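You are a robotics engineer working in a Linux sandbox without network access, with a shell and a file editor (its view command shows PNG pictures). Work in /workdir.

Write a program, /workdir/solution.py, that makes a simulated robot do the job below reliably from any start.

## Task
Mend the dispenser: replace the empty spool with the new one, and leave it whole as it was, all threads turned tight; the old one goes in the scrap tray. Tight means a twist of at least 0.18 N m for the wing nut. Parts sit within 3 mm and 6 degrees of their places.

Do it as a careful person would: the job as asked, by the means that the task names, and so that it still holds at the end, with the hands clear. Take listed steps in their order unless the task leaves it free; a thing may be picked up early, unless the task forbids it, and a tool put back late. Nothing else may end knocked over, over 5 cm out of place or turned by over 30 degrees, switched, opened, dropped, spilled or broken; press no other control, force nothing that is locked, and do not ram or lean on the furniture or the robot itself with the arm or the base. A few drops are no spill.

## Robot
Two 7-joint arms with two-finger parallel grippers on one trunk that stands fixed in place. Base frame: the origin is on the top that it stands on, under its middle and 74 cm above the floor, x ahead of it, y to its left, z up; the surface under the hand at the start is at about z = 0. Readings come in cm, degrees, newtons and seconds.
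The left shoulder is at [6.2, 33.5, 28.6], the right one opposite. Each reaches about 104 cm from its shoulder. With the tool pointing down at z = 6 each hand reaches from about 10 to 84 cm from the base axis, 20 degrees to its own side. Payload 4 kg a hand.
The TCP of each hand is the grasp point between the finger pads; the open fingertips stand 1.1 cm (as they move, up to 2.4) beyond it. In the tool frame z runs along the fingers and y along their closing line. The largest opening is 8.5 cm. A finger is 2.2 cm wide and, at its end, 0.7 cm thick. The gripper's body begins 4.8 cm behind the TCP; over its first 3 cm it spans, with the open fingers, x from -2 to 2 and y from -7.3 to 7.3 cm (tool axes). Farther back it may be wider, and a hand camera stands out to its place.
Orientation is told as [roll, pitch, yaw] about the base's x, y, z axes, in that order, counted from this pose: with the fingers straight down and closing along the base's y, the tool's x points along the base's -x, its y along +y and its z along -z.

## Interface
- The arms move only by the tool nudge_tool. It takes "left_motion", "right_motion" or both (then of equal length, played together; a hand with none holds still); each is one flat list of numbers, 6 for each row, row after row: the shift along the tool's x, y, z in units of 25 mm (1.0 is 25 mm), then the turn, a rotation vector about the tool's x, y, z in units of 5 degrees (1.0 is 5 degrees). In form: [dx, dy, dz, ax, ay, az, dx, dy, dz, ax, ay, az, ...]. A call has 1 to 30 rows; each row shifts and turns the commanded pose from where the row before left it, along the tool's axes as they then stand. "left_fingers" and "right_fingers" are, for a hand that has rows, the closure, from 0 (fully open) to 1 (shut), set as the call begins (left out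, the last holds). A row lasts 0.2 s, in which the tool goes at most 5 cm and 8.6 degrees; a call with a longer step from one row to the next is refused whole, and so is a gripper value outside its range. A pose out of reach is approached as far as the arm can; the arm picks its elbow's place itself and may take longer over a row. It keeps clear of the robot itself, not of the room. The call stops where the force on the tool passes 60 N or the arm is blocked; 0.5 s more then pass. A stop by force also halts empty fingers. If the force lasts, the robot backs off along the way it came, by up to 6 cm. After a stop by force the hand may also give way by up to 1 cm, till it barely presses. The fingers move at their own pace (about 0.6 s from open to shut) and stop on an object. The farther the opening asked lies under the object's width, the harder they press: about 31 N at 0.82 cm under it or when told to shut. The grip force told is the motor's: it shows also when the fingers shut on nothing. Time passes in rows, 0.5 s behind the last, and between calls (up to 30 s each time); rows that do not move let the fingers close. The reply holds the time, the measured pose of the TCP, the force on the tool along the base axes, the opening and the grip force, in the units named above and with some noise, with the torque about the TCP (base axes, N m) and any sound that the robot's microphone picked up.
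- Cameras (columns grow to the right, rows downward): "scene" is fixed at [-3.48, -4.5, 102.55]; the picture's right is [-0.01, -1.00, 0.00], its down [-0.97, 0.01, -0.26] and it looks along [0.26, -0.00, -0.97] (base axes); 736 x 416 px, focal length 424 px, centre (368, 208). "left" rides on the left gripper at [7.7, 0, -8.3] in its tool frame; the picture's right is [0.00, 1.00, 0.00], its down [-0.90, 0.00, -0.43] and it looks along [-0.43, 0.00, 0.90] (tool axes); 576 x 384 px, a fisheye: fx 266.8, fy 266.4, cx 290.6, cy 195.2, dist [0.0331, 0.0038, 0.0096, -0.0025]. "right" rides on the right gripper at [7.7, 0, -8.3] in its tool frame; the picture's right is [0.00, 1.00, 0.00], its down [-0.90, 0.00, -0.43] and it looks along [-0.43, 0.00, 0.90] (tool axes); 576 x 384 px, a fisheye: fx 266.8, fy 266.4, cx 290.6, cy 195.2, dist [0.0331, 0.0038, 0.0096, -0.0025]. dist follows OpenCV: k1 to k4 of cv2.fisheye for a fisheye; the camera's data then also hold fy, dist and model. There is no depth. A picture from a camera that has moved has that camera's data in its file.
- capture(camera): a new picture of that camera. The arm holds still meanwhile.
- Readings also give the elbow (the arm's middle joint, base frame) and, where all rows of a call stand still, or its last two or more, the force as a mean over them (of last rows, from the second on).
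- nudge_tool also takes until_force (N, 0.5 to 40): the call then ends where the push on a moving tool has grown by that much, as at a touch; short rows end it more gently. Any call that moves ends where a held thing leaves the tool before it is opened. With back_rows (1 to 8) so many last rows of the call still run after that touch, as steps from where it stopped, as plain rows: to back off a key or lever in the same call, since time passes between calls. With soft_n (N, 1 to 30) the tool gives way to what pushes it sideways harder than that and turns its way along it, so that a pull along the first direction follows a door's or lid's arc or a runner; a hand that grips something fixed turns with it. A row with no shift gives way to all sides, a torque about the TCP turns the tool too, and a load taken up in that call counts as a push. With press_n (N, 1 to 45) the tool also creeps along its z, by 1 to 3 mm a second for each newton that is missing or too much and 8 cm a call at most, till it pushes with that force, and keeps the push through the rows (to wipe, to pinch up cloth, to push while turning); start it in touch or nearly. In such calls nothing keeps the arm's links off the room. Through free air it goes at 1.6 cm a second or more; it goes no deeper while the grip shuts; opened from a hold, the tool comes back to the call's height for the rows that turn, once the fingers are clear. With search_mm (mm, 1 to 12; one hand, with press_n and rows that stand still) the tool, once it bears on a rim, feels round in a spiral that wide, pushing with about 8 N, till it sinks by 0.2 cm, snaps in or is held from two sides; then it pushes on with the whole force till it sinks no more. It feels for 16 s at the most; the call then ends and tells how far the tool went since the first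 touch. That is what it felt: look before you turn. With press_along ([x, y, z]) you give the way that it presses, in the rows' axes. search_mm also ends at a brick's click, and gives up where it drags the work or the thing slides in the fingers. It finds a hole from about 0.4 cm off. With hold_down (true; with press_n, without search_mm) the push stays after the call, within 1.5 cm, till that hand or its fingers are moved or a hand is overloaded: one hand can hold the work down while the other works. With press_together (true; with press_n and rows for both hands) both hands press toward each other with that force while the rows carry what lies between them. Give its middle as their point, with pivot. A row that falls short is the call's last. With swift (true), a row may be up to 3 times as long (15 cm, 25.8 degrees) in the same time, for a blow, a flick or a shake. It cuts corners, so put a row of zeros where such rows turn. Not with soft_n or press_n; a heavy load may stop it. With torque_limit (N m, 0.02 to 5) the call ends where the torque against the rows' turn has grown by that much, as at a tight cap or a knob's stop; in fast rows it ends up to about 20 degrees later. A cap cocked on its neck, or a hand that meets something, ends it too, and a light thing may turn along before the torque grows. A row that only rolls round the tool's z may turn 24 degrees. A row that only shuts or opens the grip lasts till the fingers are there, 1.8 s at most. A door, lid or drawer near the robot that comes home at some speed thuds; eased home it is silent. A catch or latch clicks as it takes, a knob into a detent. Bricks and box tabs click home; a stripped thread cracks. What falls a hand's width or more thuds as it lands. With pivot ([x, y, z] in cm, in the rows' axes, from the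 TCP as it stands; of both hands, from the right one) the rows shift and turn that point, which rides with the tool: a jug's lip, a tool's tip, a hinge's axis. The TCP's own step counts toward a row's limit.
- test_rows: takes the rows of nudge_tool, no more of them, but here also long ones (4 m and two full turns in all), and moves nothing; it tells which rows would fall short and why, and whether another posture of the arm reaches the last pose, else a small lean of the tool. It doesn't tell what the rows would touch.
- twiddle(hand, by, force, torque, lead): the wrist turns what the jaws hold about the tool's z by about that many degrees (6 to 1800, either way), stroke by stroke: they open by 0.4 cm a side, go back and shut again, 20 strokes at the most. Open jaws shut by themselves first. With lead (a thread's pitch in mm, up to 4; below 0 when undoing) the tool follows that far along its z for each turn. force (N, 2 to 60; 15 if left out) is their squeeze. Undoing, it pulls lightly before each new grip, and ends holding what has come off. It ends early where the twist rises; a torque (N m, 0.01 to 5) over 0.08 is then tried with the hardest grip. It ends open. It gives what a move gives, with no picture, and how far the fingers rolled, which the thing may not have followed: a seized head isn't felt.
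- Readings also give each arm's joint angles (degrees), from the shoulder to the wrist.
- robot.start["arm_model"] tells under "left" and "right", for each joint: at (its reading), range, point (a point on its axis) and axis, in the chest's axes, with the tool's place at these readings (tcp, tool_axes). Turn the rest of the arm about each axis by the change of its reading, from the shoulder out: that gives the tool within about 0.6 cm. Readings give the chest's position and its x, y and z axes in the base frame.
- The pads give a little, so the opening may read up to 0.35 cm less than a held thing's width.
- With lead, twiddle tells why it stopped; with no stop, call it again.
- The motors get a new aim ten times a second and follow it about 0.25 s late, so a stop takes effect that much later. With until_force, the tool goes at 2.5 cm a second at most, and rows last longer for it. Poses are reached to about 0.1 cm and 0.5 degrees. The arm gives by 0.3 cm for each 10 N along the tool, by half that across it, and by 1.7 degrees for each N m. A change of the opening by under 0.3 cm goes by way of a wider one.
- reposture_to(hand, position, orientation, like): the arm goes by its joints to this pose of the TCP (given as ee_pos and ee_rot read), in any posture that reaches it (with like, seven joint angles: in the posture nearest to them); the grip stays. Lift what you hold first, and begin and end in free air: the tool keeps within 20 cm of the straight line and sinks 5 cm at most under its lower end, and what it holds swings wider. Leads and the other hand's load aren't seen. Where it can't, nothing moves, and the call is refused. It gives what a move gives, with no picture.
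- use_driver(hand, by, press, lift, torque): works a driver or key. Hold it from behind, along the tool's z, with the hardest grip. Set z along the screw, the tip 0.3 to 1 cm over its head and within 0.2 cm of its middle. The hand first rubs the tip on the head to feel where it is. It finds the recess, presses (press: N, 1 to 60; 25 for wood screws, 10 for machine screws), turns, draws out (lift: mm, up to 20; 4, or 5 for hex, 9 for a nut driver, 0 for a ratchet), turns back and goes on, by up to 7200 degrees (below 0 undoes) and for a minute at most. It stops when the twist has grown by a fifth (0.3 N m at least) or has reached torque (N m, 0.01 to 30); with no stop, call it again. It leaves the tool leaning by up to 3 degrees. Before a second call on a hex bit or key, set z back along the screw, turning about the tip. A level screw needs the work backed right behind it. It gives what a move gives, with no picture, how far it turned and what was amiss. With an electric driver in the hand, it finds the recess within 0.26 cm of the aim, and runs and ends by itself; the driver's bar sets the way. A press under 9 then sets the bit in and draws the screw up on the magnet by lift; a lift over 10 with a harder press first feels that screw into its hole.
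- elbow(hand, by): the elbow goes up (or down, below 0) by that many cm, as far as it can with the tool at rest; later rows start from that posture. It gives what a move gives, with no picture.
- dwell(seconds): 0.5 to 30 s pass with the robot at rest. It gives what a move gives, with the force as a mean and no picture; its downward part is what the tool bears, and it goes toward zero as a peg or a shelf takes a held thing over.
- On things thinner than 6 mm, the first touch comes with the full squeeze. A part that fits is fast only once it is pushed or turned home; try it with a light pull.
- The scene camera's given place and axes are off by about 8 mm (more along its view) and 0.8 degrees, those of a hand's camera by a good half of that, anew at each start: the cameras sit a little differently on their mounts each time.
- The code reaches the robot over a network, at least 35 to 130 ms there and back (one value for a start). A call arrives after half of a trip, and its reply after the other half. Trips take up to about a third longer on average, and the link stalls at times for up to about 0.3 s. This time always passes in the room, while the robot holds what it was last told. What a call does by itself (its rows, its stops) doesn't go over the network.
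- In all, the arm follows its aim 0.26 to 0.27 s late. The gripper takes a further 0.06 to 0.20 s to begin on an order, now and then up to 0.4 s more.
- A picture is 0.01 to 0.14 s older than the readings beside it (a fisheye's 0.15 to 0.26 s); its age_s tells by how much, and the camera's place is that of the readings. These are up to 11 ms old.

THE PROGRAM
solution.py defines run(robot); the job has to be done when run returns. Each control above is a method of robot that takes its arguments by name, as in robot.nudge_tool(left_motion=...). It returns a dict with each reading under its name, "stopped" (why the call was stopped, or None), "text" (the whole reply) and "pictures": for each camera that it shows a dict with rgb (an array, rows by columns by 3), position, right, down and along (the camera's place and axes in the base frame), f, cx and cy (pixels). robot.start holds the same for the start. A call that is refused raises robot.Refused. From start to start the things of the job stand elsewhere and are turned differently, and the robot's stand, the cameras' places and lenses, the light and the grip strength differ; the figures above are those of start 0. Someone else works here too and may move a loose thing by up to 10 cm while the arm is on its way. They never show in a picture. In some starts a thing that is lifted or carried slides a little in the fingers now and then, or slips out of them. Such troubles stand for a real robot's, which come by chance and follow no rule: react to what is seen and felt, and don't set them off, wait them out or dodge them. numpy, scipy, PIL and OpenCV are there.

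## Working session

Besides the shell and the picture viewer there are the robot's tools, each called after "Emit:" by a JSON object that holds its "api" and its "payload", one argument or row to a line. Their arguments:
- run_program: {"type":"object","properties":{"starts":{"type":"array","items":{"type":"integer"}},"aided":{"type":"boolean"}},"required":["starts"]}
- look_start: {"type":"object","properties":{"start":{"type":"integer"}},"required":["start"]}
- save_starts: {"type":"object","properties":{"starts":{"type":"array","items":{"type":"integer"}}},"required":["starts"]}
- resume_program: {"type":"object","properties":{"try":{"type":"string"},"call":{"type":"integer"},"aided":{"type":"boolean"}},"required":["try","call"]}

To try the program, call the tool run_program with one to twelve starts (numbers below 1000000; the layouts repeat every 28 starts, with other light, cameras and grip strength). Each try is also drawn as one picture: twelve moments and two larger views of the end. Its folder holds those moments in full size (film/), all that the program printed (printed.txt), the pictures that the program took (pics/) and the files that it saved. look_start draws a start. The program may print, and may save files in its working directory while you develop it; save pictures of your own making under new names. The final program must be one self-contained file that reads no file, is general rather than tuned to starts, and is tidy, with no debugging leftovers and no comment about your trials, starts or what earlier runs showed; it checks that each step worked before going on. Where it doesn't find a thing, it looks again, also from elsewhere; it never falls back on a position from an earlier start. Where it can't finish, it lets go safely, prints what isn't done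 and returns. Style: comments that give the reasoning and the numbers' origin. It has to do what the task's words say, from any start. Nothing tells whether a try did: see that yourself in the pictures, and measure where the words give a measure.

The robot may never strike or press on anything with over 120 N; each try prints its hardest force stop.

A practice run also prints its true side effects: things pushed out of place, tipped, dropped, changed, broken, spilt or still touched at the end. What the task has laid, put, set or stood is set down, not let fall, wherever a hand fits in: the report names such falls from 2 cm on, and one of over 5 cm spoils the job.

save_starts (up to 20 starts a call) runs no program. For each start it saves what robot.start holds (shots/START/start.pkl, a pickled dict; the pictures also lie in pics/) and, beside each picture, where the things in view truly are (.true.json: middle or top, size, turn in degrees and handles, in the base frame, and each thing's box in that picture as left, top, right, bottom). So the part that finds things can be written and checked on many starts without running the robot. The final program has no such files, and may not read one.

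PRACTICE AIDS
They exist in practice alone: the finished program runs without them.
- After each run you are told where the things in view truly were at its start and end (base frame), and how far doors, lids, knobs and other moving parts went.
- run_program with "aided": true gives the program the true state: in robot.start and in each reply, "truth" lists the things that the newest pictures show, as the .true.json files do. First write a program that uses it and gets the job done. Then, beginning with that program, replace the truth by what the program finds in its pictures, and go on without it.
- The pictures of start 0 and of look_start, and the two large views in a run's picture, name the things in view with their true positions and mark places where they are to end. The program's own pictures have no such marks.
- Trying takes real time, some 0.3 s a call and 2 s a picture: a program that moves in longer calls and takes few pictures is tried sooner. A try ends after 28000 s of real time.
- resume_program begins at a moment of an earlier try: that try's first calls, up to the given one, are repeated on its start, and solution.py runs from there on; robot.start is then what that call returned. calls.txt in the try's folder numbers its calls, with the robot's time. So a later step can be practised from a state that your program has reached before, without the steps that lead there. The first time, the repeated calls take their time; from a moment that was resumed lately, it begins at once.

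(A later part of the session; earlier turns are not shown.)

```bash
cd /workdir; ls; wc -l src/*.py; cat src/build.sh; cat src/a_head.py src/b_parts.py
```

```text
dev
pics
runs
shots
solution.py
src
src_023
start0
   57 src/a_head.py
   76 src/b_parts.py
  206 src/c_vision.py
  149 src/d_arm.py
   82 src/e_bench.py
  582 src/f_job.py
   84 src/z_debug.py
   28 src/z_exp.py
   24 src/z_fault.py
    2 src/z_p.py
 1290 total
#!/bin/bash
cd /workdir/src; cat a_head.py b_parts.py c_vision.py d_arm.py e_bench.py f_job.py "$@" > ../solution.py; python -m py_compile ../solution.py && wc -l ../solution.py; rm -rf ../__pycache__
"""Mend the cord dispenser: wing nut and brake disc off, spools changed, disc and nut back on.

Lengths are in cm, angles in degrees, forces in N and torques in N m, all in the base frame.
"""
import math
from collections import namedtuple
from contextlib import suppress
from dataclasses import dataclass
from functools import cached_property
from itertools import chain

import cv2
import numpy as np
from scipy.ndimage import maximum_filter1d
from scipy.optimize import least_squares
from scipy.spatial.distance import cdist
from scipy.spatial.transform import Rotation

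UP = np.array([0.0, 0.0, 1.0])


class Trouble(Exception):
    """A step did not work."""


class OutOfReach(Trouble):
    """The arm fell short of a pose without touching anything."""


def wrap(angle, period=360.0):
    return (angle + period / 2) % period - period / 2


def at(xy, z):
    return np.array([xy[0], xy[1], z], float)


def turned(vector):
    return Rotation.from_rotvec(vector, degrees=True).as_matrix()


def apart(a, b):
    """Distance as seen from above."""
    return math.dist(a[:2], b[:2])


def spokes(n):
    """n level unit vectors, evenly spread."""
    angle = np.arange(n) * 2 * np.pi / n
    return np.column_stack([np.cos(angle), np.sin(angle), 0 * angle])


def lattice(n):
    """The level points with whole x and y from -n to n."""
    ticks = np.arange(-n, n + 1)
    return np.array([(x, y, 0) for x in ticks for y in ticks], float)


@dataclass(eq=False)
class Part:
    name: str
    height: float
    width: float
    least: float
    drums: list = ()
    rings: list = ()
    wires: list = ()
    leans: list = ((0, 0),)
    tint: tuple = ("blue", 0.0, 1.0)

    @cached_property
    def hull(self):
        rims = [r * spokes(16) + z * UP for r, *ends in self.drums for z in ends]
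        return np.vstack([*rims, np.reshape(self.wires, (-1, 3)), 0 * UP, self.height * UP])

    @cached_property
    def spacing(self):
        return 0.1 + 0.035 * np.ptp(self.hull, axis=0).max()


class Body(namedtuple("Body", "part p R")):
    @property
    def middle(self):
        return self.p + self.R[:, 2] * self.part.height / 2

    @property
    def hull(self):
        return self.p + self.part.hull @ self.R.T

    @property
    def bottom(self):
        return self.hull[:, 2].min()

    @property
    def top(self):
        return self.hull[:, 2].max()

    @property
    def lean(self):
        return math.degrees(math.acos(np.clip(self.R[2, 2], -1, 1)))

    @property
    def heading(self):
        return math.degrees(math.atan2(self.R[1, 0], self.R[0, 0]))

    def shifted(self, by):
        return self._replace(p=self.p + by)

    def rotated(self, turn):
        return Body(self.part, self.middle + turn @ (self.p - self.middle), turn @ self.R)

    def put(self, place):
        return self.shifted(place - at(self.middle, self.bottom))


def resting(part, place, lean=(0, 0)):
    return Body(part, np.zeros(3), Rotation.from_euler("zx", lean[::-1], degrees=True).as_matrix()).put(place)


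WING = [(0.9, 1.03), (1.8, 2.2), (2.1, 2.1), (2.2, 1.5), (1.7, 0.6), (0.9, 0.15)]
WINGS = [((side * a[0], y, a[1]), (side * b[0], y, b[1])) for a, b in zip(WING, WING[1:]) for side in (-1, 1) for y in (-0.17, 0.17)]
FLANGES = [(2.81, 0.15, 0.3), (2.81, 5.5, 5.65)]
BORES = [(0.6, 0.0), (0.6, 5.8)]
RIM = [(7, 7, 2.5), (7, -7, 2.5), (-7, -7, 2.5), (-7, 7, 2.5)]
ROLLING = [(0, 0), (90, 0)]

FOOT = Part("dispenser", 1.5, 13.0, 0.4, [(6.48, 0.55, 1.13)], tint=("red", 0.3, 1))
NEW = Part("new spool", 5.8, 5.6, 0.45, FLANGES + [(2.5, 0.3, 5.5)], BORES, leans=ROLLING, tint=("blue", 0.02, 1))
OLD = Part("empty spool", 5.8, 5.6, 0.4, FLANGES + [(1.0, 0.3, 5.5)], BORES, leans=ROLLING, tint=("blue", 0, 0.02))
DISC = Part("brake disc", 1.2, 3.7, 0.42, [(1.84, 0.0, 1.1)], [(0.55, 0.0), (0.55, 1.1)], leans=ROLLING)
NUT = Part("wing nut", 2.2, 1.75, 0.28, [(0.9, 0.0, 1.03)], [(0.44, 0.0), (0.44, 1.03), (0.9, 1.03)], WINGS,
           leans=[(0, 0), (90, 20), (90, -20), (122, 0)])
TRAY = Part("scrap tray", 2.5, 14.0, 0.35, wires=list(zip(RIM, RIM[1:] + RIM[:1])), tint=("green", 0.25, 1))
```

```bash
cd /workdir; cat src/c_vision.py
```

```text
class View:
    def __init__(self, picture, mount, hidden=()):
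        self.picture, self.mount, self.hidden = picture, mount, list(hidden)
        self.rgb = cv2.GaussianBlur(picture["rgb"].astype(np.float32), (0, 0), 0.6)
        self.remount(mount)
        self.clear = np.zeros(self.rgb.shape[:2], np.uint8)
        self.clear[3:-3, 3:-3] = 1
        for points in hidden:
            self.fill(self.clear, points, 0)

    def remount(self, mount):
        told = np.array([self.picture[name] for name in ("right", "down", "along")], float)
        self.eye = self.picture["position"] + told.T @ mount[:3]
        self.axes = turned(mount[3:]) @ told

    def without(self, bodies):
        return View(self.picture, self.mount, self.hidden + [body.hull for body in bodies])

    def project(self, points):
        pic = self.picture
        local = (points - self.eye) @ self.axes.T
        off = np.hypot(local[..., 0], local[..., 1]) + 1e-9
        angle = np.minimum(np.arctan2(off, local[..., 2]), 1.4)
        if pic.get("model") == "fisheye":
            radius = angle * np.polyval([*pic["dist"][::-1], 1], angle**2)
        else:
            radius = np.tan(angle)
        scale = [pic["f"], pic.get("fy", pic["f"])]
        return local[..., :2] * (radius / off)[..., None] * scale + [pic["cx"], pic["cy"]]

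    def fill(self, mask, points, value):
        return cv2.fillConvexPoly(mask, cv2.convexHull(np.rint(self.project(points)).astype(np.int32)), value)

    @staticmethod
    def sample(image, pixels):
        pixels = pixels.astype(np.float32)
        return cv2.remap(image, pixels[..., 0], pixels[..., 1], cv2.INTER_LINEAR)

    @cached_property
    def shades(self):
        return cv2.transform(self.rgb, np.array([[0.33, 0.33, 0.33], [0.7, -0.7, 0], [0.35, 0.35, -0.7]]))

    @cached_property
    def grain(self):
        gx, gy = (cv2.Sobel(self.shades, cv2.CV_32F, *order) / 8 for order in ((1, 0), (0, 1)))
        xx, xy, yy = (cv2.GaussianBlur(product.sum(2), (0, 0), 0.8) for product in (gx * gx, gx * gy, gy * gy))
        total = xx + yy + (2.0 * math.sqrt(np.median(xx + yy)) + 1.5) ** 2
        return np.dstack([xx - yy, 2 * xy, total]) * (self.clear / total)[..., None]

    @cached_property
    def tints(self):
        r, g, b = np.moveaxis((self.rgb + 10) / (np.median(self.rgb, axis=(0, 1)) + 10), 2, 0)
        return {"red": r > 1.35 * np.maximum(g, b), "green": g > 1.2 * np.maximum(r, b), "blue": (b > 1.5 * r) & (b > 1.2 * g)}

    def hints(self, part, spots):
        pixels = self.project(spots)[None]
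        tint, least, _ = part.tint
        if least:
            return self.sample(self.tints[tint] & self.clear, pixels).any()
        return (np.linalg.norm(self.sample(self.grain, pixels)[..., :2], axis=2) > 0.5).any()

    def share(self, body):
        inside = self.fill(np.zeros_like(self.clear), body.hull, 1) & self.clear
        return self.tints[body.part.tint[0]][inside > 0].sum() / max(inside.sum(), 1)


def outline(body, eye):
    part = body.part
    eye = body.R.T @ (eye - body.p)
    points, ways = [], []

    def line(a, b):
        n = math.ceil(math.dist(a, b) / part.spacing / 1.5)
        ways.append(np.tile(np.subtract(b, a), (n, 1)) / n)
        points.append(a + ways[-1] * (np.arange(n)[:, None] + 0.5))

    def circle(r, z, shown):
        out = spokes(max(12, round(2 * np.pi * r / part.spacing)))
        out = out[shown(out @ eye > r)]
        points.append(r * out + z * UP)
        ways.append(out[:, [1, 0, 2]] * [-part.spacing, part.spacing, 0])

    for r, low, high in part.drums:
        circle(r, low, lambda side: side != (eye[2] < low))
        circle(r, high, lambda side: side != (eye[2] > high))
        if math.hypot(*eye[:2]) > r and high - low > part.spacing:
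            for sign in (-1, 1):
                angle = math.atan2(eye[1], eye[0]) + sign * math.acos(r / math.hypot(*eye[:2]))
                line(*[(r * math.cos(angle), r * math.sin(angle), z) for z in (low, high)])
    for r, z in part.rings:
        circle(r, z, np.ones_like)
    for a, b in part.wires:
        line(a, b)
    points, ways = np.concatenate(points), np.concatenate(ways)
    ray = eye - points + 1e-9
    nearest = -(points[:, :2] * ray[:, :2]).sum(1) / (ray[:, :2] ** 2).sum(1)
    seen = np.ones(len(points), bool)
    for r, low, high in part.drums:
        enter, leave = np.sort([(z - points[:, 2]) / ray[:, 2] for z in (low + 0.01, high - 0.01)], axis=0)
        enter = np.maximum(enter, 0)
        closest = points + np.clip(nearest, enter, leave)[:, None] * ray
        seen &= (leave < enter) | (np.hypot(closest[:, 0], closest[:, 1]) > r - 0.01)
    return body.p + points[seen] @ body.R.T, ways[seen] @ body.R.T


def drawn(view, body):
    points, ways = outline(body, view.eye)
    pixels = view.project(points)
    along = view.project(points + 0.1 * ways) - pixels
    length = np.linalg.norm(along, axis=1) + 1e-9
    return points, pixels, along[:, ::-1] * [1, -1] / length[:, None], length / length.sum()


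def agreement(grain, normals):
    x, y = normals[..., 0], normals[..., 1]
    return grain[..., 0] * (x * x - y * y) + grain[..., 1] * 2 * x * y


Match = namedtuple("Match", "score body")


def best(matches):
    return max(matches, key=lambda match: match.score)


def slide(view, body, half=0.0):
    points, pixels, normals, weight = drawn(view, body)
    per_cm = np.array([view.project(points + step) - pixels for step in np.eye(3)[:2]], np.float32)
    ticks = np.linspace(-half, half, 1 + 2 * math.ceil(half * np.abs(per_cm).max() / 2.0))
    shifts = np.stack(np.meshgrid(ticks, ticks), -1).reshape(-1, 2)
    grain = view.sample(view.grain, pixels + np.tensordot(shifts, per_cm, 1))
    score = agreement(grain, normals) @ weight / np.maximum(grain[..., 2] @ weight, 0.6)
    return Match(float(score.max()), body.shifted(at(shifts[score.argmax()], 0)))


def headings(body):
    if body.part is TRAY:
        return np.arange(0, 90, 7.5)
    if body.part is NUT:
        return range(0, 360 if body.lean > 20 else 180, 15)
    return range(0, 180, 12) if body.lean > 20 else [0]


def sweep(view, body, half):
    return best(slide(view, body.rotated(turned(yaw * UP)), half) for yaw in headings(body))


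def edges(view, body, reach):
    points, pixels, normals, weight = drawn(view, body)
    steps = np.arange(-reach - 1, reach + 1.1, 0.5)
    line = pixels[:, None] + normals[:, None] * steps[:, None]
    shades = view.sample(view.shades, line)
    slope = np.linalg.norm(shades[:, 2:] - shades[:, :-2], axis=2)
    before, peak, after = slope[:, :-2], slope[:, 1:-1], slope[:, 2:]
    steps = steps[2:-2]
    agree = agreement(view.sample(view.grain, line[:, 2:-2]), normals[:, None])
    merit = np.sqrt(peak) * agree * (peak >= before) * (peak > after) * (1 - 0.6 * (steps / reach) ** 2)
    pick = np.arange(len(points)), merit.argmax(1)
    offset = steps[pick[1]] + 0.25 * (after - before)[pick] / ((2 * peak - before - after)[pick] + 1e-6)
    good = (merit[pick] > 0) & (agree[pick] > 0.3)
    return points[good], (pixels + normals * offset[:, None])[good], normals[good], (weight / weight.max() * agree[pick])[good]


def fit(views, body, give, frame=np.eye(3), reaches=(3, 2), mount=None):
    give = np.r_[give, np.zeros(6) if mount is None else [0.4, 0.4, 0.6, 0.5, 0.5, 0.5]]
    free = give > 0
    first = np.copy(mount)

    def place(x):
        change = np.zeros(12)
        change[free] = x * give[free]
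        if mount is not None:
            mount[:] = first + change[6:]
            for view in views:
                view.remount(mount)
        return body.rotated(turned(frame @ change[3:6])).shifted(frame @ change[:3])

    def misses(x, found, scale):
        now, out = place(x), [0.5 * x]
        for view, (local, pixels, normals, weight) in zip(views, found):
            miss = ((view.project(now.p + local @ now.R.T) - pixels) * normals).sum(1)
            out.append(np.sign(miss) * scale * np.sqrt(weight * np.log1p((miss / scale) ** 2)))
        return np.concatenate(out)

    x = np.zeros(free.sum())
    for reach in reaches:
        now = place(x)
        found = [((points - now.p) @ now.R, *rest) for points, *rest in (edges(view, now, reach) for view in views)]
        x = least_squares(misses, x, args=(found, 0.3 * reach), method="lm", xtol=1e-3, ftol=1e-3).x
    now = place(x)
    return Match(float(np.median([slide(view, now).score for view in views])), now)


def tinted(views, body):
    _, low, high = body.part.tint
    return low <= max(view.share(body) for view in views) <= high


def bearing_of(views, body, axis):
    def score(yaw):
        turn = turned(yaw * UP)
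        return sum(slide(view, Body(body.part, axis + turn @ (body.p - axis), turn @ body.R)).score for view in views)

    return max(range(0, 360, 4), key=score)
```

```bash
cd /workdir; cat src/d_arm.py src/e_bench.py
```

```text
TOOL_DOWN = np.diag([-1.0, 1.0, -1.0])
STILL = [0.0] * 6
OPEN = 8.5
WRIST = 30.95
SPAN = 25.5, 72.0


class Pose(namedtuple("Pose", "p yaw tilt", defaults=(0.0,))):
    @property
    def R(self):
        return Rotation.from_euler("yz", [-self.tilt, self.yaw], degrees=True).as_matrix() @ TOOL_DOWN

    def raised(self, by):
        return self._replace(p=self.p + by * UP)

    def carry(self, body):
        return Body(body.part, self.p + self.R @ body.p, self.R @ body.R)

    def take(self, body):
        return Body(body.part, self.R.T @ (body.p - self.p), self.R.T @ body.R)


def fingertip(gap):
    return float(np.interp(gap, [1.7, 3.6, 5.4, 7.0, 8.5], [2.4, 2.35, 2.05, 1.65, 1.1]))


def hand(gap):
    tip, half = fingertip(gap), gap / 2
    blocks = [((-1.15, 1.15, half, half + 0.8, tip), (-1.15, 1.15, half, half + 1.7, tip - 3.8)),
              ((-1.5, 1.5, half, half + 2.6, tip - 3.4), (-2, 2, min(half, 1), 7.3, -4.8)),
              ((-2, 2, 0, 7.3, -4.8), (-2, 2, 0, 7.3, -7.8)),
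              ((5, 9, 0, 4.5, -8.3), (5, 9, 0, 4.5, -11)),
              ((-4.5, 4.5, 0, 4.5, -9), (-4.5, 4.5, 0, 4.5, -25))]
    return np.array([[(x, side * y, z) for x0, x1, y0, y1, z in np.linspace(*block, 3)
                      for x in (x0, (x0 + x1) / 2, x1) for y in (y0, (y0 + y1) / 2, y1)] for block in blocks for side in (-1, 1)])


class Arm:
    def __init__(self, robot, side):
        self.robot, self.side, self.reading = robot, side, robot.start
        model = robot.start["arm_model"][side]
        self.shoulder = at(model["point"][0], robot.start["chest position"][2])
        self.roll_sign = -np.sign(np.dot(model["axis"][6], model["tool_axes"][2]))
        self.resync()

    def read(self, name):
        return np.array(self.reading[f"{self.side}_{name}"], float)

    @property
    def p(self):
        return self.read("ee_pos")

    @property
    def R(self):
        return Rotation.from_euler("xyz", self.read("ee_rot"), degrees=True).as_matrix() @ TOOL_DOWN

    @property
    def gap(self):
        return float(self.read("finger_gap"))

    @property
    def twist(self):
        return self.pose.yaw - self.yaw_for(self.pose.p, 0)

    def carries(self, held):
        return Body(held.part, self.p + self.R @ held.p, self.R @ held.R)

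    def takes(self, body):
        return Body(body.part, self.R.T @ (body.p - self.p), self.R.T @ body.R)

    def bearing(self, p):
        return math.degrees(math.atan2(p[1] - self.shoulder[1], p[0] - self.shoulder[0]))

    def yaw_for(self, p, twist):
        return self.bearing(p) - 180 + twist

    def span(self, pose):
        return np.linalg.norm(pose.p - WRIST * pose.R[:, 2] - self.shoulder)

    def resync(self):
        R = self.R
        yaw = math.degrees(math.atan2(-R[0, 1], R[1, 1]))
        near = self.yaw_for(self.p, self.roll_sign * self.read("joint angles")[6])
        self.aim = self.p, R
        self.pose = Pose(self.p, near + wrap(yaw - near), math.degrees(math.asin(-R[2, 0])))

    def path(self, a, b, step, turn):
        ends = [(apart(pose.p, self.shoulder), math.radians(self.bearing(pose.p)), pose.p[2], pose.yaw, pose.tilt) for pose in (a, b)]
        out, around, rise, yaw, tilt = np.subtract(*ends)
        length = math.hypot(out, around * max(ends[0][0], ends[1][0]), rise)
        n = max(1, math.ceil(length / step - 1e-6), math.ceil(math.hypot(yaw, tilt) / turn - 1e-6))
        return [Pose(at(self.shoulder, z) + [r * math.cos(angle), r * math.sin(angle), 0], yaw, tilt)
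                for r, angle, z, yaw, tilt in np.linspace(*ends, n + 1)[1:]]

    def rows(self, poses):
        (p, R), rows = self.aim, []
        for pose in poses:
            rows += [*(R.T @ (pose.p - p) / 2.5), *(Rotation.from_matrix(R.T @ pose.R).as_rotvec(degrees=True) / 5)]
            p, R = pose.p, pose.R
        return [float(value) for value in rows]

    def reaches(self, pose):
        over = pose._replace(p=at(pose.p, max(pose.p[2], self.pose.p[2], 25)))
        poses = [self.pose._replace(p=at(self.pose.p, over.p[2]))]
        poses += self.path(poses[0], over, 12, 30) + [pose]
        return "fall short" not in self.robot.test_rows(**{f"{self.side}_motion": self.rows(poses)})["text"]

    def follow(self, poses, gap=None, **options):
        if gap is not None:
            options[f"{self.side}_fingers"] = float(np.clip(1 - gap / OPEN, 0, 1))
        for first in range(0, len(poses), 30):
            batch = poses[first:first + 30]
            self.reading = self.robot.nudge_tool(**{f"{self.side}_motion": self.rows(batch)}, **options)
            self.pose, self.aim = batch[-1], (batch[-1].p, batch[-1].R)
            done = not self.reading["stopped"] and "out of reach" not in self.reading["text"]
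            if not done or "press_n" in options:
                self.resync()
            if not done:
                return False
        return True

    def move(self, *stops, step=2.5, turn=8.4, still=0, **options):
        poses = [self.pose]
        for stop in stops:
            poses += self.path(poses[-1], stop, step, turn)
        return self.follow(poses[1:] + poses[-1:] * still, **options)

    def go(self, *stops, **options):
        if not self.move(*stops, **options):
            stop = self.reading["stopped"]
            raise Trouble(stop) if stop else OutOfReach("a place is out of reach")

    def settle(self):
        for _ in range(4):
            miss = self.p - self.pose.p
            if np.linalg.norm(miss * [1, 1, 0.4]) < 0.08:
                break
            self.aim = self.pose.p + 0.6 * miss, self.pose.R
            self.follow([self.pose] * 2)

    def grip(self, gap):
        self.follow([self.pose] * 3, gap)

    def feel(self, depth, force=4):
        near = self.pose.raised(-max(0, depth - 1.2))
        poses = self.path(self.pose, near, 0.5, 8) + self.path(near, self.pose.raised(-depth), 0.15, 8)
        return not self.follow(poses, until_force=force)


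CELL = 0.25
LOOSE = (NEW, OLD, DISC, NUT)
SPINDLE = 9.8
SEAT = {OLD: 2.1, NEW: 2.1, DISC: 7.9, NUT: 9.1}
POST = 5.4
WALL = 62.0
EYE = Part("guide eye", 0.3, 1.6, 0, [(0.8, 0.0, 0.3)], [(0.5, 0.15)])
FLOORS = {FOOT: 1.55, TRAY: 0.4}


class Bench:
    def __init__(self, shoulders):
        self.corner = np.array([-25.0, -115.0])
        self.cells = at(self.corner, 0) + np.moveaxis(np.mgrid[:420, :660, :1][..., 0], 0, -1) * CELL
        self.core = np.zeros(self.cells.shape[:2], bool)
        self.depth = np.full(self.core.shape, -99, np.float32)
        self.robot = [(2, 0, 7, 110)] + [(x, y, 5.5, 36) for x, y, _ in shoulders]
        self.bodies = {}

    def around(self, place, radius):
        return np.linalg.norm(self.cells[..., :2] - place[:2], axis=2) < radius

    def survey(self, views):
        for view in views:
            pixels = view.project(self.cells)
            grain = view.sample(view.grain, pixels)
            coloured = view.sample(np.float32(sum(view.tints.values())), pixels) > 0.1
            plain = (np.hypot(grain[..., 0], grain[..., 1]) < 0.5) & (grain[..., 2] > 0.9) & ~coloured
            plain &= self.around(view.eye, 1.3 * view.eye[2])
            _, patches = cv2.connectedComponents(np.uint8(self.inside(plain) > 1.5))
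            joined = patches[self.core | self.around(self.bodies[FOOT].p, 10)]
            self.core |= np.isin(patches, joined[joined > 0])
        bare = self.inside(~self.core) <= 2.1
        for x, y, radius, _ in self.robot:
            bare |= self.around(np.array([x, y]), radius + 2)
        for body in self.bodies.values():
            corners = np.rint((body.hull[:, 1::-1] - self.corner[::-1]) / CELL).astype(np.int32)
            bare |= self.inside(cv2.fillConvexPoly(np.ones(bare.shape, np.uint8), cv2.convexHull(corners), 0)) < 1.5
        self.depth = np.maximum(self.depth, self.inside(bare) - self.inside(~bare) - 0.6)

    @staticmethod
    def inside(mask):
        return cv2.distanceTransform(np.uint8(mask), cv2.DIST_L2, 5) * CELL

    def bare(self, points):
        i, j = np.clip(np.rint((points[:, :2] - self.corner) / CELL), 0, np.subtract(self.depth.shape, 1)).astype(int).T
        return self.depth[i, j]

    def amid_table(self, body):
        return np.mean(self.bare(body.middle + (body.part.width / 2 + 4) * spokes(24)) > -0.7) > 0.3

    def columns(self, without):
        columns = list(self.robot)
        for part, body in self.bodies.items():
            x, y, _ = body.middle
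            if part is FOOT:
                columns += [(x, y, 6.5, FLOORS[FOOT]), (x, y, 2, 2.1), (x, y, 0.5, SPINDLE), (*(body.p + POST * body.R[:, 0])[:2], 0.8, 6.2)]
            elif part is TRAY:
                columns += [(*(body.p + body.R @ p)[:2], 0.5, 2.5) for a, b in part.wires for p in np.linspace(a, b, 10)]
            elif part is not without:
                columns += [(x, y, max(apart(p, body.middle) for p in body.hull), body.top)]
        return np.array(columns)

    def room(self, points, without=None, above=0.0):
        z, columns = points[:, 2], self.columns(without)
        columns = columns[columns[:, 3] > above + 0.1]
        unknown = np.maximum(self.bare(points) + z / 2.7, z - 27)
        known = np.maximum(cdist(points[:, :2], columns[:, :2]) - columns[:, 2], z[:, None] - columns[:, 3])
        return np.min([unknown, known.min(1), WALL - points[:, 0]], axis=0)

    def floors(self, spots, part):
        z = np.zeros(len(spots))
        for other, body in self.bodies.items():
            if part in LOOSE and other not in (part, NUT) and body.lean < 20:
                over = np.linalg.norm((spots - body.middle)[:, :2], axis=1) < other.width / 2
                z = np.maximum(z, over * FLOORS.get(other, body.top))
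        return z

    def on_spindle(self, body):
        return apart(body.middle, self.bodies[FOOT].p) < 1 and body.bottom > 1.7
```

```bash
cd /workdir; cat src/f_job.py
```

```text
HIGH = 38.0
PLAIN = (OLD, DISC, NUT)
PITCH = 0.125
NUT_GRIP = 2.75
EMPTY = 0.7
TAKE_TILTS = (0, 8, 16, 24, 35, 45, -8, -16, -24)
PUT_TILTS = np.arange(-58, 46)


def righting(held, tilts=PUT_TILTS):
    """How far a body, given in the tool's frame, leans at each of these tilts of the hand."""
    up = -np.sin(np.radians(tilts)) * held.R[0, 2] - np.cos(np.radians(tilts)) * held.R[2, 2]
    return np.degrees(np.arccos(np.clip(up if held.part is NUT else abs(up), -1, 1)))


def opening_for(held):
    return np.clip(2 * np.abs(held.hull[:, 1]).max() + 1.6, 4.2, OPEN)


def grasp(body, yaw, tilt):
    part, R = body.part, Pose(None, yaw, tilt).R
    lying = body.lean > 20
    along_wings, _, along_axis = np.abs(R[:, 1] @ body.R) > 0.7
    if part is NUT:
        level, width = (1.55, 4.4) if along_wings else (0.55, part.width)
    elif lying or part is DISC:
        level, width = part.height / 2, part.height if along_axis else 2 * part.drums[-1][0]
    else:
        level, width = 5.1, part.width
    tip = fingertip(width)
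    p = body.p + level * body.R[:, 2] + (1.1 - tip) * R[:, 2]
    lowest = p[2] + tip * R[2, 2] - 1.1 * abs(R[2, 0])
    p[2] += max(0, body.bottom + (0.05 if lying else 0.3) - lowest)
    return Pose(p, yaw, tilt), not lying and width < part.width + 0.1


def placing(held, place, yaw, tilt):
    pose = Pose(np.zeros(3), yaw, tilt)
    body = pose.carry(held)
    return pose._replace(p=body.put(place).p - body.p)


def hover(pose, gap, top):
    lowest = (pose.p + hand(gap)[:2].reshape(-1, 3) @ pose.R.T)[:, 2].min()
    return pose.raised(top + 1.5 - lowest)


class Job:
    def __init__(self, robot):
        self.robot = robot
        self.arm, self.idle = Arm(robot, "right"), Arm(robot, "left")
        self.bench = Bench([self.arm.shoulder, self.idle.shoulder])
        self.bodies = self.bench.bodies
        self.seats = dict(SEAT)
        self.mount = np.zeros(6)
        self.held = None
        self.neat = False
        self.lost = None
        self.misses = []

    # Moving

    def shape(self, gap):
        points = hand(gap).reshape(-1, 3)
        return points if self.held is None else np.vstack([points, self.held.hull])

    def crowding(self, pose, held):
        blocks = pose.p + hand(opening_for(held)) @ pose.R.T
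        room = self.bench.room(blocks.reshape(-1, 3), held.part, pose.carry(held).bottom)
        return np.sum(np.maximum(1.5 - np.r_[room, blocks[4:, :, 2].ravel()], 0) ** 2)

    def cleared(self, pose, shape):
        while pose.p[2] < HIGH and (self.arm.span(pose) < SPAN[0] or self.bench.room(pose.p + shape @ pose.R.T).min() < 1.2):
            pose = pose.raised(0.5)
        return pose

    def make_way(self, place):
        idle = self.idle
        y = min(place[1] + 38, idle.shoulder[1] + 30)
        if idle.p[1] < y - 4:
            across = max(y - idle.shoulder[1], -28)
            aside = at(idle.shoulder + [math.sqrt(35**2 - across**2), across, 0], HIGH)
            idle.go(idle.pose._replace(p=at(idle.p, HIGH)), Pose(aside, idle.yaw_for(aside, idle.twist)), step=3.6)

    def travel(self, goal, gap=None):
        self.make_way(goal.p)
        arm, shape = self.arm, self.shape(max(self.arm.gap, gap or 0))
        way = [self.cleared(pose, shape) for pose in (arm.pose, *arm.path(arm.pose, goal, 2.0 if self.held else 3.0, 8.4))]
        heights = maximum_filter1d([pose.p[2] for pose in way], 3)
        stops = [pose._replace(p=at(pose.p, z)) for pose, z in zip(way, heights)]
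        arm.go(*stops, way[-1], step=2.4 if self.held else 3.6, still=2, gap=gap)
        self.check_hold()

    def rise(self, z):
        self.arm.go(self.arm.pose.raised(max(0, z - self.arm.pose.p[2])), step=0.5, until_force=8)
        self.check_hold()

    def check_hold(self):
        if self.held and self.arm.gap < EMPTY:
            raise Trouble(f"the {self.held.part.name} slipped out")

    def yaws(self, place):
        return [self.arm.yaw_for(place, twist) for twist in range(-110, 111, 10)]

    def choose(self, options):
        """options: (cost, pose, anything)"""
        arm, ranked, failed = self.arm, [], []
        for cost, pose, rest in options:
            twist = pose.yaw - arm.yaw_for(pose.p, 0)
            if SPAN[0] < arm.span(pose) < SPAN[1] and abs(twist) <= 120:
                ranked.append((cost + (twist / 100) ** 2 + abs(pose.tilt) / 10, pose, rest))
        for _, pose, rest in sorted(ranked, key=lambda option: option[0]):
            if all(abs(pose.yaw - yaw) > 12 or abs(pose.tilt - tilt) > 7 for _, yaw, tilt in failed):
                if arm.reaches(pose):
                    return pose, rest
                failed.append(pose)
        raise Trouble("no pose of the hand reaches the place")

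    # Looking

    def look(self):
        arm = self.arm
        picture = self.robot.capture(camera=arm.side)["pictures"][arm.side]
        view = View(picture, self.mount, arm.p + hand(arm.gap)[:6] @ arm.R.T)
        return view.without([arm.carries(self.held)]) if self.held else view

    def look_from(self, place, twist):
        arm = self.arm
        gap, tilt = (None, arm.pose.tilt) if self.held else (OPEN, 0)
        wish = arm.yaw_for(place, twist)
        poses = [self.cleared(Pose(place, wish + by, tilt), self.shape(gap or arm.gap))
                 for by in (0, -20, 20, -40, 40) if abs(twist + by) <= 110]
        with suppress(OutOfReach):
            self.travel(min(poses, key=lambda pose: pose.p[2] + abs(pose.yaw - wish) / 5), gap)
        return self.look()

    def twists(self, *twists):
        return twists if self.arm.twist < 0 else twists[::-1]

    def in_reach(self, place):
        return 10 < apart(place, self.arm.shoulder) < 70 and -12 < place[0] < WALL - 12 and apart(place, (0, 0)) > 10

    def unmixed(self, views, part, floor):
        others = [body for other, body in self.bodies.items() if other in LOOSE and other is not part and body.top > floor + 0.5]
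        return [view.without(others) for view in views]

    def could_be(self, part, spots):
        if part in PLAIN:
            return self.bench.room(spots, part) > 0.4
        return np.ones(len(spots), bool)

    def matches(self, view, part, tiles, half):
        if part in LOOSE:
            axis = self.bodies[FOOT].p
            if any(apart(tile, axis) < 1.5 * half for tile in tiles):
                yield sweep(view, resting(part, at(axis, self.seats[part])), 0.3)
        views = {}
        for tile in tiles:
            spots = at(tile, 0) + half / 7 * lattice(7)
            floors = self.bench.floors(spots, part)
            for floor in np.unique(floors):
                if floor not in views:
                    views[floor], = self.unmixed([view], part, floor)
                middles = spots[floors == floor] + (floor + part.height / 2) * UP
                middles = middles[self.could_be(part, middles)]
                if len(middles) and views[floor].hints(part, middles):
                    for lean in part.leans:
                        match = sweep(views[floor], resting(part, at(tile, floor), lean), half)
                        if cdist(middles[:, :2], [match.body.middle[:2]]).min() < 1:
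                            yield match

    def candidates(self, views, part, centre, radius):
        tiles = [tile for tile in at(centre, 0) + 6 * lattice(radius // 6) if apart(tile, centre) < radius + 3 and self.in_reach(tile)]
        ranked = [(score - 0.2 * apart(body.middle, centre) / radius + 0.3 * self.bench.amid_table(body), body)
                  for view in views for score, body in self.matches(view, part, tiles, 3.2)
                  if score > 0.6 * part.least and self.plausible([view], body)]
        return [body for _, body in sorted(ranked, key=lambda entry: -entry[0])]

    def plausible(self, views, body):
        if not tinted(views, body):
            return False
        if body.part not in PLAIN or self.bench.on_spindle(body):
            return True
        return self.bench.amid_table(body) and self.could_be(body.part, body.middle[None])[0]

    def inspect(self, guess):
        part = guess.part
        views = [self.look_from(at(guess.middle, guess.top + 3 + part.width), twist) for twist in self.twists(-75, 0, 75)]
        self.bench.survey(views)
        starts = [match for view in views for match in self.matches(view, part, [guess.middle], max(4, part.width / 2))]
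        starts.sort(key=lambda match: -match.score)
        give = [0.5, 0.5, 0.4, 6, 6, 10] if part in LOOSE else [1, 1, 0, 0, 0, 5]
        fits = [fit(self.unmixed(views, part, body.bottom), body, give, reaches=(4, 3, 2)) for _, body in starts[:8]]
        fits = [match for match in fits if match.score >= part.least and self.plausible(views, match.body)]
        if not fits:
            return None
        self.bodies[part] = self.steadied(best(fits).body)
        self.bench.survey([])
        return self.bodies[part]

    def steadied(self, body):
        if body.lean > 90 and body.part is not NUT:
            body = body.rotated(turned(180 * body.R[:, 0]))
        if body.lean > 12:
            return body
        floor = self.seats[body.part] if self.bench.on_spindle(body) else self.bench.floors(body.middle[None], body.part)[0]
        z = floor if abs(body.p[2] - floor) < 0.6 else body.p[2]
        return resting(body.part, at(body.middle, z), (0, body.heading))

    def lookouts(self, centre):
        places = [at(centre, 18), at(centre, 32)] + [at(centre + r * way, 20) for r in (12, 28) for way in spokes(6)]
        for place in filter(self.in_reach, places):
            views = [self.look_from(place, twist) for twist in self.twists(-85, 85)]
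            if FOOT in self.bodies:
                self.bench.survey(views)
            yield views, place, place[2] + 6

    def guesses(self, part, centre, first):
        tried = []
        for views, place, radius in chain(first, self.lookouts(centre)):
            enough = len(tried) + 3
            for guess in self.candidates(views, part, place, radius):
                missed = sum(math.dist(guess.middle, p) < 2 for p in self.misses)
                if len(tried) < enough and missed < 2 and all(math.dist(guess.middle, p) > 3 for p in tried):
                    tried.append(guess.middle)
                    yield guess
        raise Trouble(f"the {part.name} is nowhere to be seen")

    def find(self, part, centre, first=()):
        return next(filter(None, map(self.inspect, self.guesses(part, centre, first))))

    def recheck(self, view, body):
        score, seen = best([slide(view, body, 1.2), sweep(view, body, 1.2)])
        score, seen = fit([view], seen, [0.4, 0.4, 0, 0, 0, 8])
        return seen if score >= body.part.least and tinted([view], seen) else None

    # Survey

    def survey(self):
        arm = self.arm
        arm.go(arm.pose.raised(max(0, HIGH - arm.pose.p[2])), gap=OPEN)
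        arm.go(Pose(arm.pose.p, arm.yaw_for(arm.pose.p, 0)), still=2)
        ahead = at(arm.shoulder + [28, 0, 0], HIGH)
        scene = self.robot.capture(camera="scene")["pictures"]["scene"]
        overview = ([View(scene, np.zeros(6))], ahead, 60)
        for guess in self.guesses(STACK, ahead, [overview, ([self.look()], arm.p, 42)]):
            views = [self.look_from(at(guess.p, 32), twist) for twist in self.twists(-85, 0, 85)]
            self.mount[:] = 0
            if axis := self.calibrate(views, np.mean([slide(view, guess, 6).body.p for view in views], axis=0)):
                break
        self.bodies.update({part: resting(part, at(axis, SEAT.get(part, 0))) for part in (FOOT, OLD, DISC, NUT)})
        self.bench.survey(views)
        close = [self.look_from(at(axis, z), twist) for twist, z in zip(self.twists(-90, 0, 90), (15, 21, 15))]
        if not (axis := self.calibrate(views + close, axis)):
            raise Trouble("the dispenser does not look as it should")
        self.move_dispenser(axis)
        self.bench.survey(close)
        eye = resting(EYE, at(axis, 4.4) + [POST, 0, 0], (90, 0)).rotated(turned(90 * UP))
        self.bodies[FOOT] = resting(FOOT, at(axis, 0), (0, bearing_of(close, eye, at(axis, 0))))
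        self.bodies[NUT] = resting(NUT, at(axis, SEAT[NUT]), (0, bearing_of(close, self.bodies[NUT], at(axis, 0))))
        for part in (TRAY, NEW):
            self.find(part, at(axis, 0), [(views, at(axis, 0), 42), overview])

    def calibrate(self, views, axis):
        for model, reaches in ((FOOT, (16, 8, 4)), (STACK, (4, 3, 2))):
            score, body = fit(views, resting(model, at(axis, 0)), [1, 1, 0, 0, 0, 0], reaches=reaches, mount=self.mount)
            axis = tuple(body.p[:2])
        return axis if score >= STACK.least and tinted(views, body) else None

    def move_dispenser(self, place):
        by = at(place, 0) - self.bodies[FOOT].p
        for part in [part for part, body in self.bodies.items() if part is FOOT or self.bench.on_spindle(body)]:
            self.bodies[part] = self.bodies[part].shifted(by)

    def check_dispenser(self, view):
        was = self.bodies[FOOT]
        seen = self.recheck(view, was)
        now = seen or self.find(FOOT, was.p)
        self.bodies[FOOT] = was
        if apart(now.p, was.p) > 0.12:
            self.move_dispenser(now.p)
        return seen is not None

    # Taking

    def grasps(self, body):
        part, lying = body.part, body.lean > 20
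        for yaw, skew in self.headings(body):
            for tilt in TAKE_TILTS:
                pose, square = grasp(body, yaw, tilt)
                held = pose.take(body)
                neat = square and abs(skew) < 20 and abs(tilt) <= (0 if part is NUT else 24) and self.delivers(held, tilt)
                cost = self.crowding(pose, held) + (skew / 10) ** 2 + 6 * (not neat)
                if lying:
                    cost += max(0, righting(held).min() - 20) / 4 + 12 * (abs(tilt) > 24)
                yield cost, pose, neat

    def headings(self, body):
        if body.lean < 20 and body.part is not NUT:
            return [(yaw, 0) for yaw in self.yaws(body.middle)]
        x, y, _ = body.R[:, 0 if body.lean < 20 else 2]
        heading, middle = math.degrees(math.atan2(y, x)), self.arm.yaw_for(body.middle, 0)
        return [(middle + wrap(heading + quarter + skew - middle), skew) for quarter in range(0, 360, 90) for skew in (0, -15, 15, -30, 30)]

    def delivers(self, held, tilt):
        part = held.part
        goal = at(self.bodies[TRAY].p, FLOORS[TRAY]) if part is OLD else at(self.bodies[FOOT].p, SEAT[part])
        return part is NUT or self.arm.span(placing(held, goal, self.arm.yaw_for(goal, 0), tilt)) > SPAN[0] + 1

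    def approach(self, part):
        for _ in range(4):
            if self.lost is not None:
                self.find(part, self.lost)
                self.lost = None
            body = self.bodies[part]
            pose, neat = self.choose(self.grasps(body))
            seated, opening = self.bench.on_spindle(body), opening_for(pose.take(body))
            self.travel(hover(pose, opening, max(body.top, SPINDLE * seated)), opening)
            view = self.look()
            if seated and not self.check_dispenser(view):
                continue
            seen = self.recheck(view, self.bodies[part])
            if seen is None:
                self.lost = body.middle
                continue
            if seated or abs(pose.tilt) > 25 and apart(seen.middle, body.middle) < 1:
                seen = self.bodies[part]
            self.bodies[part] = seen
            if abs(wrap(seen.heading - body.heading, 180)) < 25:
                return grasp(seen, pose.yaw, pose.tilt)[0], neat
        raise Trouble(f"the {part.name} is not where it seemed to be")

    def pick(self, part):
        arm = self.arm
        pose, neat = self.approach(part)
        body, above = self.bodies[part], arm.pose.p[2]
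        arm.go(pose._replace(p=at(pose.p, above)))
        arm.settle()
        self.misses.append(body.middle)
        if arm.feel(above - pose.p[2], 6) and arm.p[2] > pose.p[2] + 0.4:
            raise Trouble(f"the fingers met something on the way down to the {part.name}")
        arm.grip(0)
        if arm.gap < EMPTY:
            raise Trouble(f"the fingers missed the {part.name}")
        self.misses.pop()
        self.neat = neat and abs(arm.gap - part.width) < 0.45
        held = arm.takes(body)
        if part is NUT and self.bench.on_spindle(body):
            self.unscrew()
        self.held = held.shifted([0, -held.middle[1], 0])
        del self.bodies[part]
        self.rise(arm.pose.p[2] + (SPINDLE + 1.3 - body.p[2] if self.bench.on_spindle(body) else 2))

    # Putting

    def placings(self, place, tilts):
        for tilt, lean in zip(tilts, righting(self.held, tilts)):
            for yaw in self.yaws(place):
                pose = placing(self.held, place, yaw, tilt)
                yield lean / 2 + self.crowding(pose, self.held), pose, None

    def upright_tilt(self):
        return PUT_TILTS[righting(self.held).argmin()]

    def release(self, body):
        arm, opening = self.arm, opening_for(self.arm.takes(body))
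        arm.grip(opening)
        self.held, self.bodies[body.part] = None, body
        self.rise(hover(arm.pose, opening, max(body.top, SPINDLE * self.bench.on_spindle(body))).p[2])
        arm.go(arm.pose, still=1)
        seen = self.neat and self.recheck(self.look(), body) or self.inspect(body)
        if not seen:
            raise Trouble(f"the {body.part.name} is not where it was put")
        return seen

    def set_down(self, place):
        arm = self.arm
        pose, _ = self.choose(self.placings(place, [self.upright_tilt(), *PUT_TILTS[::8]]))
        self.travel(pose.raised(3))
        touched = arm.feel(arm.pose.p[2] - pose.p[2] + (1 if self.neat else 2))
        self.check_hold()
        if not touched or arm.p[2] > pose.p[2] + (1 if self.neat else 2.5):
            raise Trouble(f"the {self.held.part.name} did not come down where it should")
        body = self.steadied(arm.carries(self.held))
        self.neat = self.neat and body.lean < 1
        return self.release(body)

    def park(self):
        axis = self.bodies[FOOT].p
        spots = np.vstack([axis + r * spokes(36) for r in (13, 16, 19, 22, 26)])
        spots = spots[[27 < apart(spot, self.arm.shoulder) < 60 for spot in spots]]
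        merit = np.minimum(self.bench.room(spots), 9) - 0.1 * np.linalg.norm(spots - axis, axis=1)
        self.set_down(spots[merit.argmax()])

    def scrap(self):
        tray = self.bodies[TRAY]
        tray = self.bodies[TRAY] = self.recheck(self.look_from(at(tray.p, 16), 0), tray) or self.find(TRAY, tray.p)
        seen = self.set_down(at(tray.p, FLOORS[TRAY]))
        if apart(seen.middle, tray.p) > 6:
            raise Trouble("the empty spool is not in the tray")

    def over_spindle(self, yaw=None, offset=0):
        arm, part = self.arm, self.held.part
        for _ in range(3):
            axis = self.bodies[FOOT].p
            if yaw is None:
                pose, _ = self.choose(self.placings(at(axis, SEAT[part]), [self.upright_tilt()]))
            else:
                pose = Pose(None, yaw, 0)
            self.travel(placing(self.held, at(axis, SPINDLE + 1), pose.yaw, pose.tilt))
            if self.check_dispenser(self.look()):
                break
        else:
            raise Trouble("the dispenser is not where it seemed to be")
        arm.go(placing(self.held, at(self.bodies[FOOT].p, SPINDLE + 0.9) + offset, pose.yaw, pose.tilt))
        arm.settle()
        self.check_hold()

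    def height_held(self):
        return self.arm.carries(self.held).p[2]

    def thread(self):
        arm, part = self.arm, self.held.part
        self.over_spindle()
        for _ in range(2):
            if self.height_held() > SEAT[part] + 0.9:
                arm.follow([arm.pose] * 3, press_n=8, search_mm=5, press_along=[float(v) for v in -arm.R[2]])
                self.check_hold()
        touched = arm.feel(1.2)
        self.check_hold()
        if not touched or abs(self.height_held() - SEAT[part]) > 0.9:
            raise Trouble(f"the {part.name} does not go down the spindle")
        if not self.bench.on_spindle(self.release(resting(part, at(self.bodies[FOOT].p, SEAT[part])))):
            raise Trouble(f"the {part.name} is not on the spindle")

    # The thread

    def nut_pose(self, by):
        level = np.clip(self.seats[NUT] + PITCH * by / 360, SEAT[NUT], SPINDLE)
        return Pose(at(self.bodies[FOOT].p, level + NUT_GRIP), self.arm.pose.yaw + by)

    def turn_nut(self, by, limit):
        arm, before = self.arm, self.arm.pose.yaw
        free = arm.move(self.nut_pose(by), torque_limit=limit)
        self.seats[NUT] = np.clip(self.seats[NUT] + PITCH * (arm.pose.yaw - before) / 360, SEAT[NUT], SPINDLE)
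        return free

    def regrip(self, by):
        arm = self.arm
        arm.grip(5.6)
        arm.go(self.nut_pose(0)._replace(yaw=arm.pose.yaw + by), turn=12)
        arm.settle()
        arm.grip(0)
        if abs(arm.gap - NUT.width) > 0.45:
            raise Trouble("the fingers missed the hub of the wing nut")

    def engaged(self):
        arm, pose = self.arm, self.arm.pose
        for step in range(1, 7):
            arm.move(pose.raised(0.15 * step), still=3)
            if arm.gap < EMPTY:
                raise Trouble("the wing nut slipped out")
            if arm.read("force")[2] < -3:
                arm.go(arm.pose.raised(-0.15))
                return True
        return False

    def unscrew(self):
        arm, free = self.arm, True
        for _ in range(18):
            if (self.seats[NUT] > SPINDLE - 0.1 or not free) and not self.engaged():
                self.seats[NUT] = SPINDLE
                return
            if not free:
                raise Trouble("the wing nut is stuck")
            if arm.twist > 60:
                self.regrip(-180)
            free = self.turn_nut(min(180, 100 - arm.twist), 0.4 if self.seats[NUT] < SEAT[NUT] + 0.05 else 0.25)
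        raise Trouble("the wing nut does not come off")

    def screw_on(self):
        arm = self.arm
        for offset in (0, *(0.2 * spokes(4))):
            self.over_spindle(arm.yaw_for(self.bodies[FOOT].p, 90), offset)
            touched = arm.feel(1.8)
            self.check_hold()
            if not touched or abs(self.height_held() - SPINDLE) > 0.8:
                raise Trouble("the wing nut did not meet the tip of the spindle")
            arm.go(arm.pose._replace(yaw=arm.pose.yaw - 180), press_n=5, torque_limit=0.25)
            if self.engaged():
                break
        else:
            raise Trouble("the wing nut does not take the thread")
        self.held, self.seats[NUT] = None, SPINDLE - PITCH / 2
        for _ in range(16):
            self.regrip(180)
            if not self.turn_nut(-180, 0.14):
                break
        else:
            raise Trouble("the wing nut never comes down")
        if self.seats[NUT] > SEAT[NUT] + 0.2:
            raise Trouble("the wing nut binds before it is down")
        self.tighten()
        if not self.bench.on_spindle(self.release(resting(NUT, at(self.bodies[FOOT].p, SEAT[NUT]), (0, arm.pose.yaw)))):
            raise Trouble("the wing nut is not on the spindle")

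    def tighten(self):
        arm = self.arm
        self.seats[NUT] = SEAT[NUT]
        if arm.twist < -40:
            self.regrip(180)
        twists = []
        while len(twists) < 14 and sum(twist > 0.3 for twist in twists) < 2:
            arm.go(self.nut_pose(-5))
            twists.append(arm.read("torque")[2])
        if sum(twist > 0.22 for twist in twists) < 2:
            raise Trouble("the wing nut does not come tight")

    # The whole

    def recover(self, part):
        arm = self.arm
        arm.resync()
        self.neat = False
        if self.held and arm.gap > EMPTY and arm.read("force")[2] > -5 and arm.move(arm.pose.raised(3), step=0.5, until_force=8):
            return
        if self.lost is None:
            self.lost = at(arm.p, 0)
        self.held = None
        self.bodies.pop(part, None)
        arm.grip(min(OPEN, arm.gap + 2.5))
        arm.move(arm.pose.raised(5), step=0.5, until_force=8)

    def shift(self, part, put):
        self.misses = []
        for _ in range(12):
            try:
                if not self.held:
                    self.pick(part)
                if self.neat or put in (self.park, self.scrap):
                    return put()
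                self.park()
            except (Trouble, self.robot.Refused) as trouble:
                print(f"{part.name}: {trouble}")
                self.recover(part)
        raise Trouble(f"gave up on the {part.name}")

    def leave(self):
        arm = self.arm
        if self.held:
            with suppress(Trouble, self.robot.Refused):
                self.park()
        if self.held:
            arm.feel(arm.pose.p[2])
            arm.grip(OPEN)
        arm.move(arm.pose.raised(max(0, 30 - arm.pose.p[2])))


STACK = Part("dispenser", 10.2, 13.0, 0.4, FOOT.drums + [(r, low + SEAT[part], high + SEAT[part]) for part in (OLD, DISC) for r, low, high in part.drums],
             [(0.44, 10.13), (0.9, 10.13)], tint=("red", 0.2, 1))


def run(robot):
    job = Job(robot)
    steps = [("find the dispenser, the new spool and the scrap tray", job.survey),
             ("take the wing nut off", lambda: job.shift(NUT, job.park)),
             ("take the brake disc off", lambda: job.shift(DISC, job.park)),
             ("put the empty spool in the scrap tray", lambda: job.shift(OLD, job.scrap)),
             ("put the new spool on", lambda: job.shift(NEW, job.thread)),
             ("put the brake disc back", lambda: job.shift(DISC, job.thread)),
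             ("screw the wing nut on and tighten it", lambda: job.shift(NUT, job.screw_on))]
    for number, (_, step) in enumerate(steps):
        try:
            step()
        except (Trouble, robot.Refused) as trouble:
            print(f"Stopped: {trouble}. Not done:", "; ".join(name for name, _ in steps[number:]))
            break
    else:
        print("The dispenser is mended.")
    job.leave()
```

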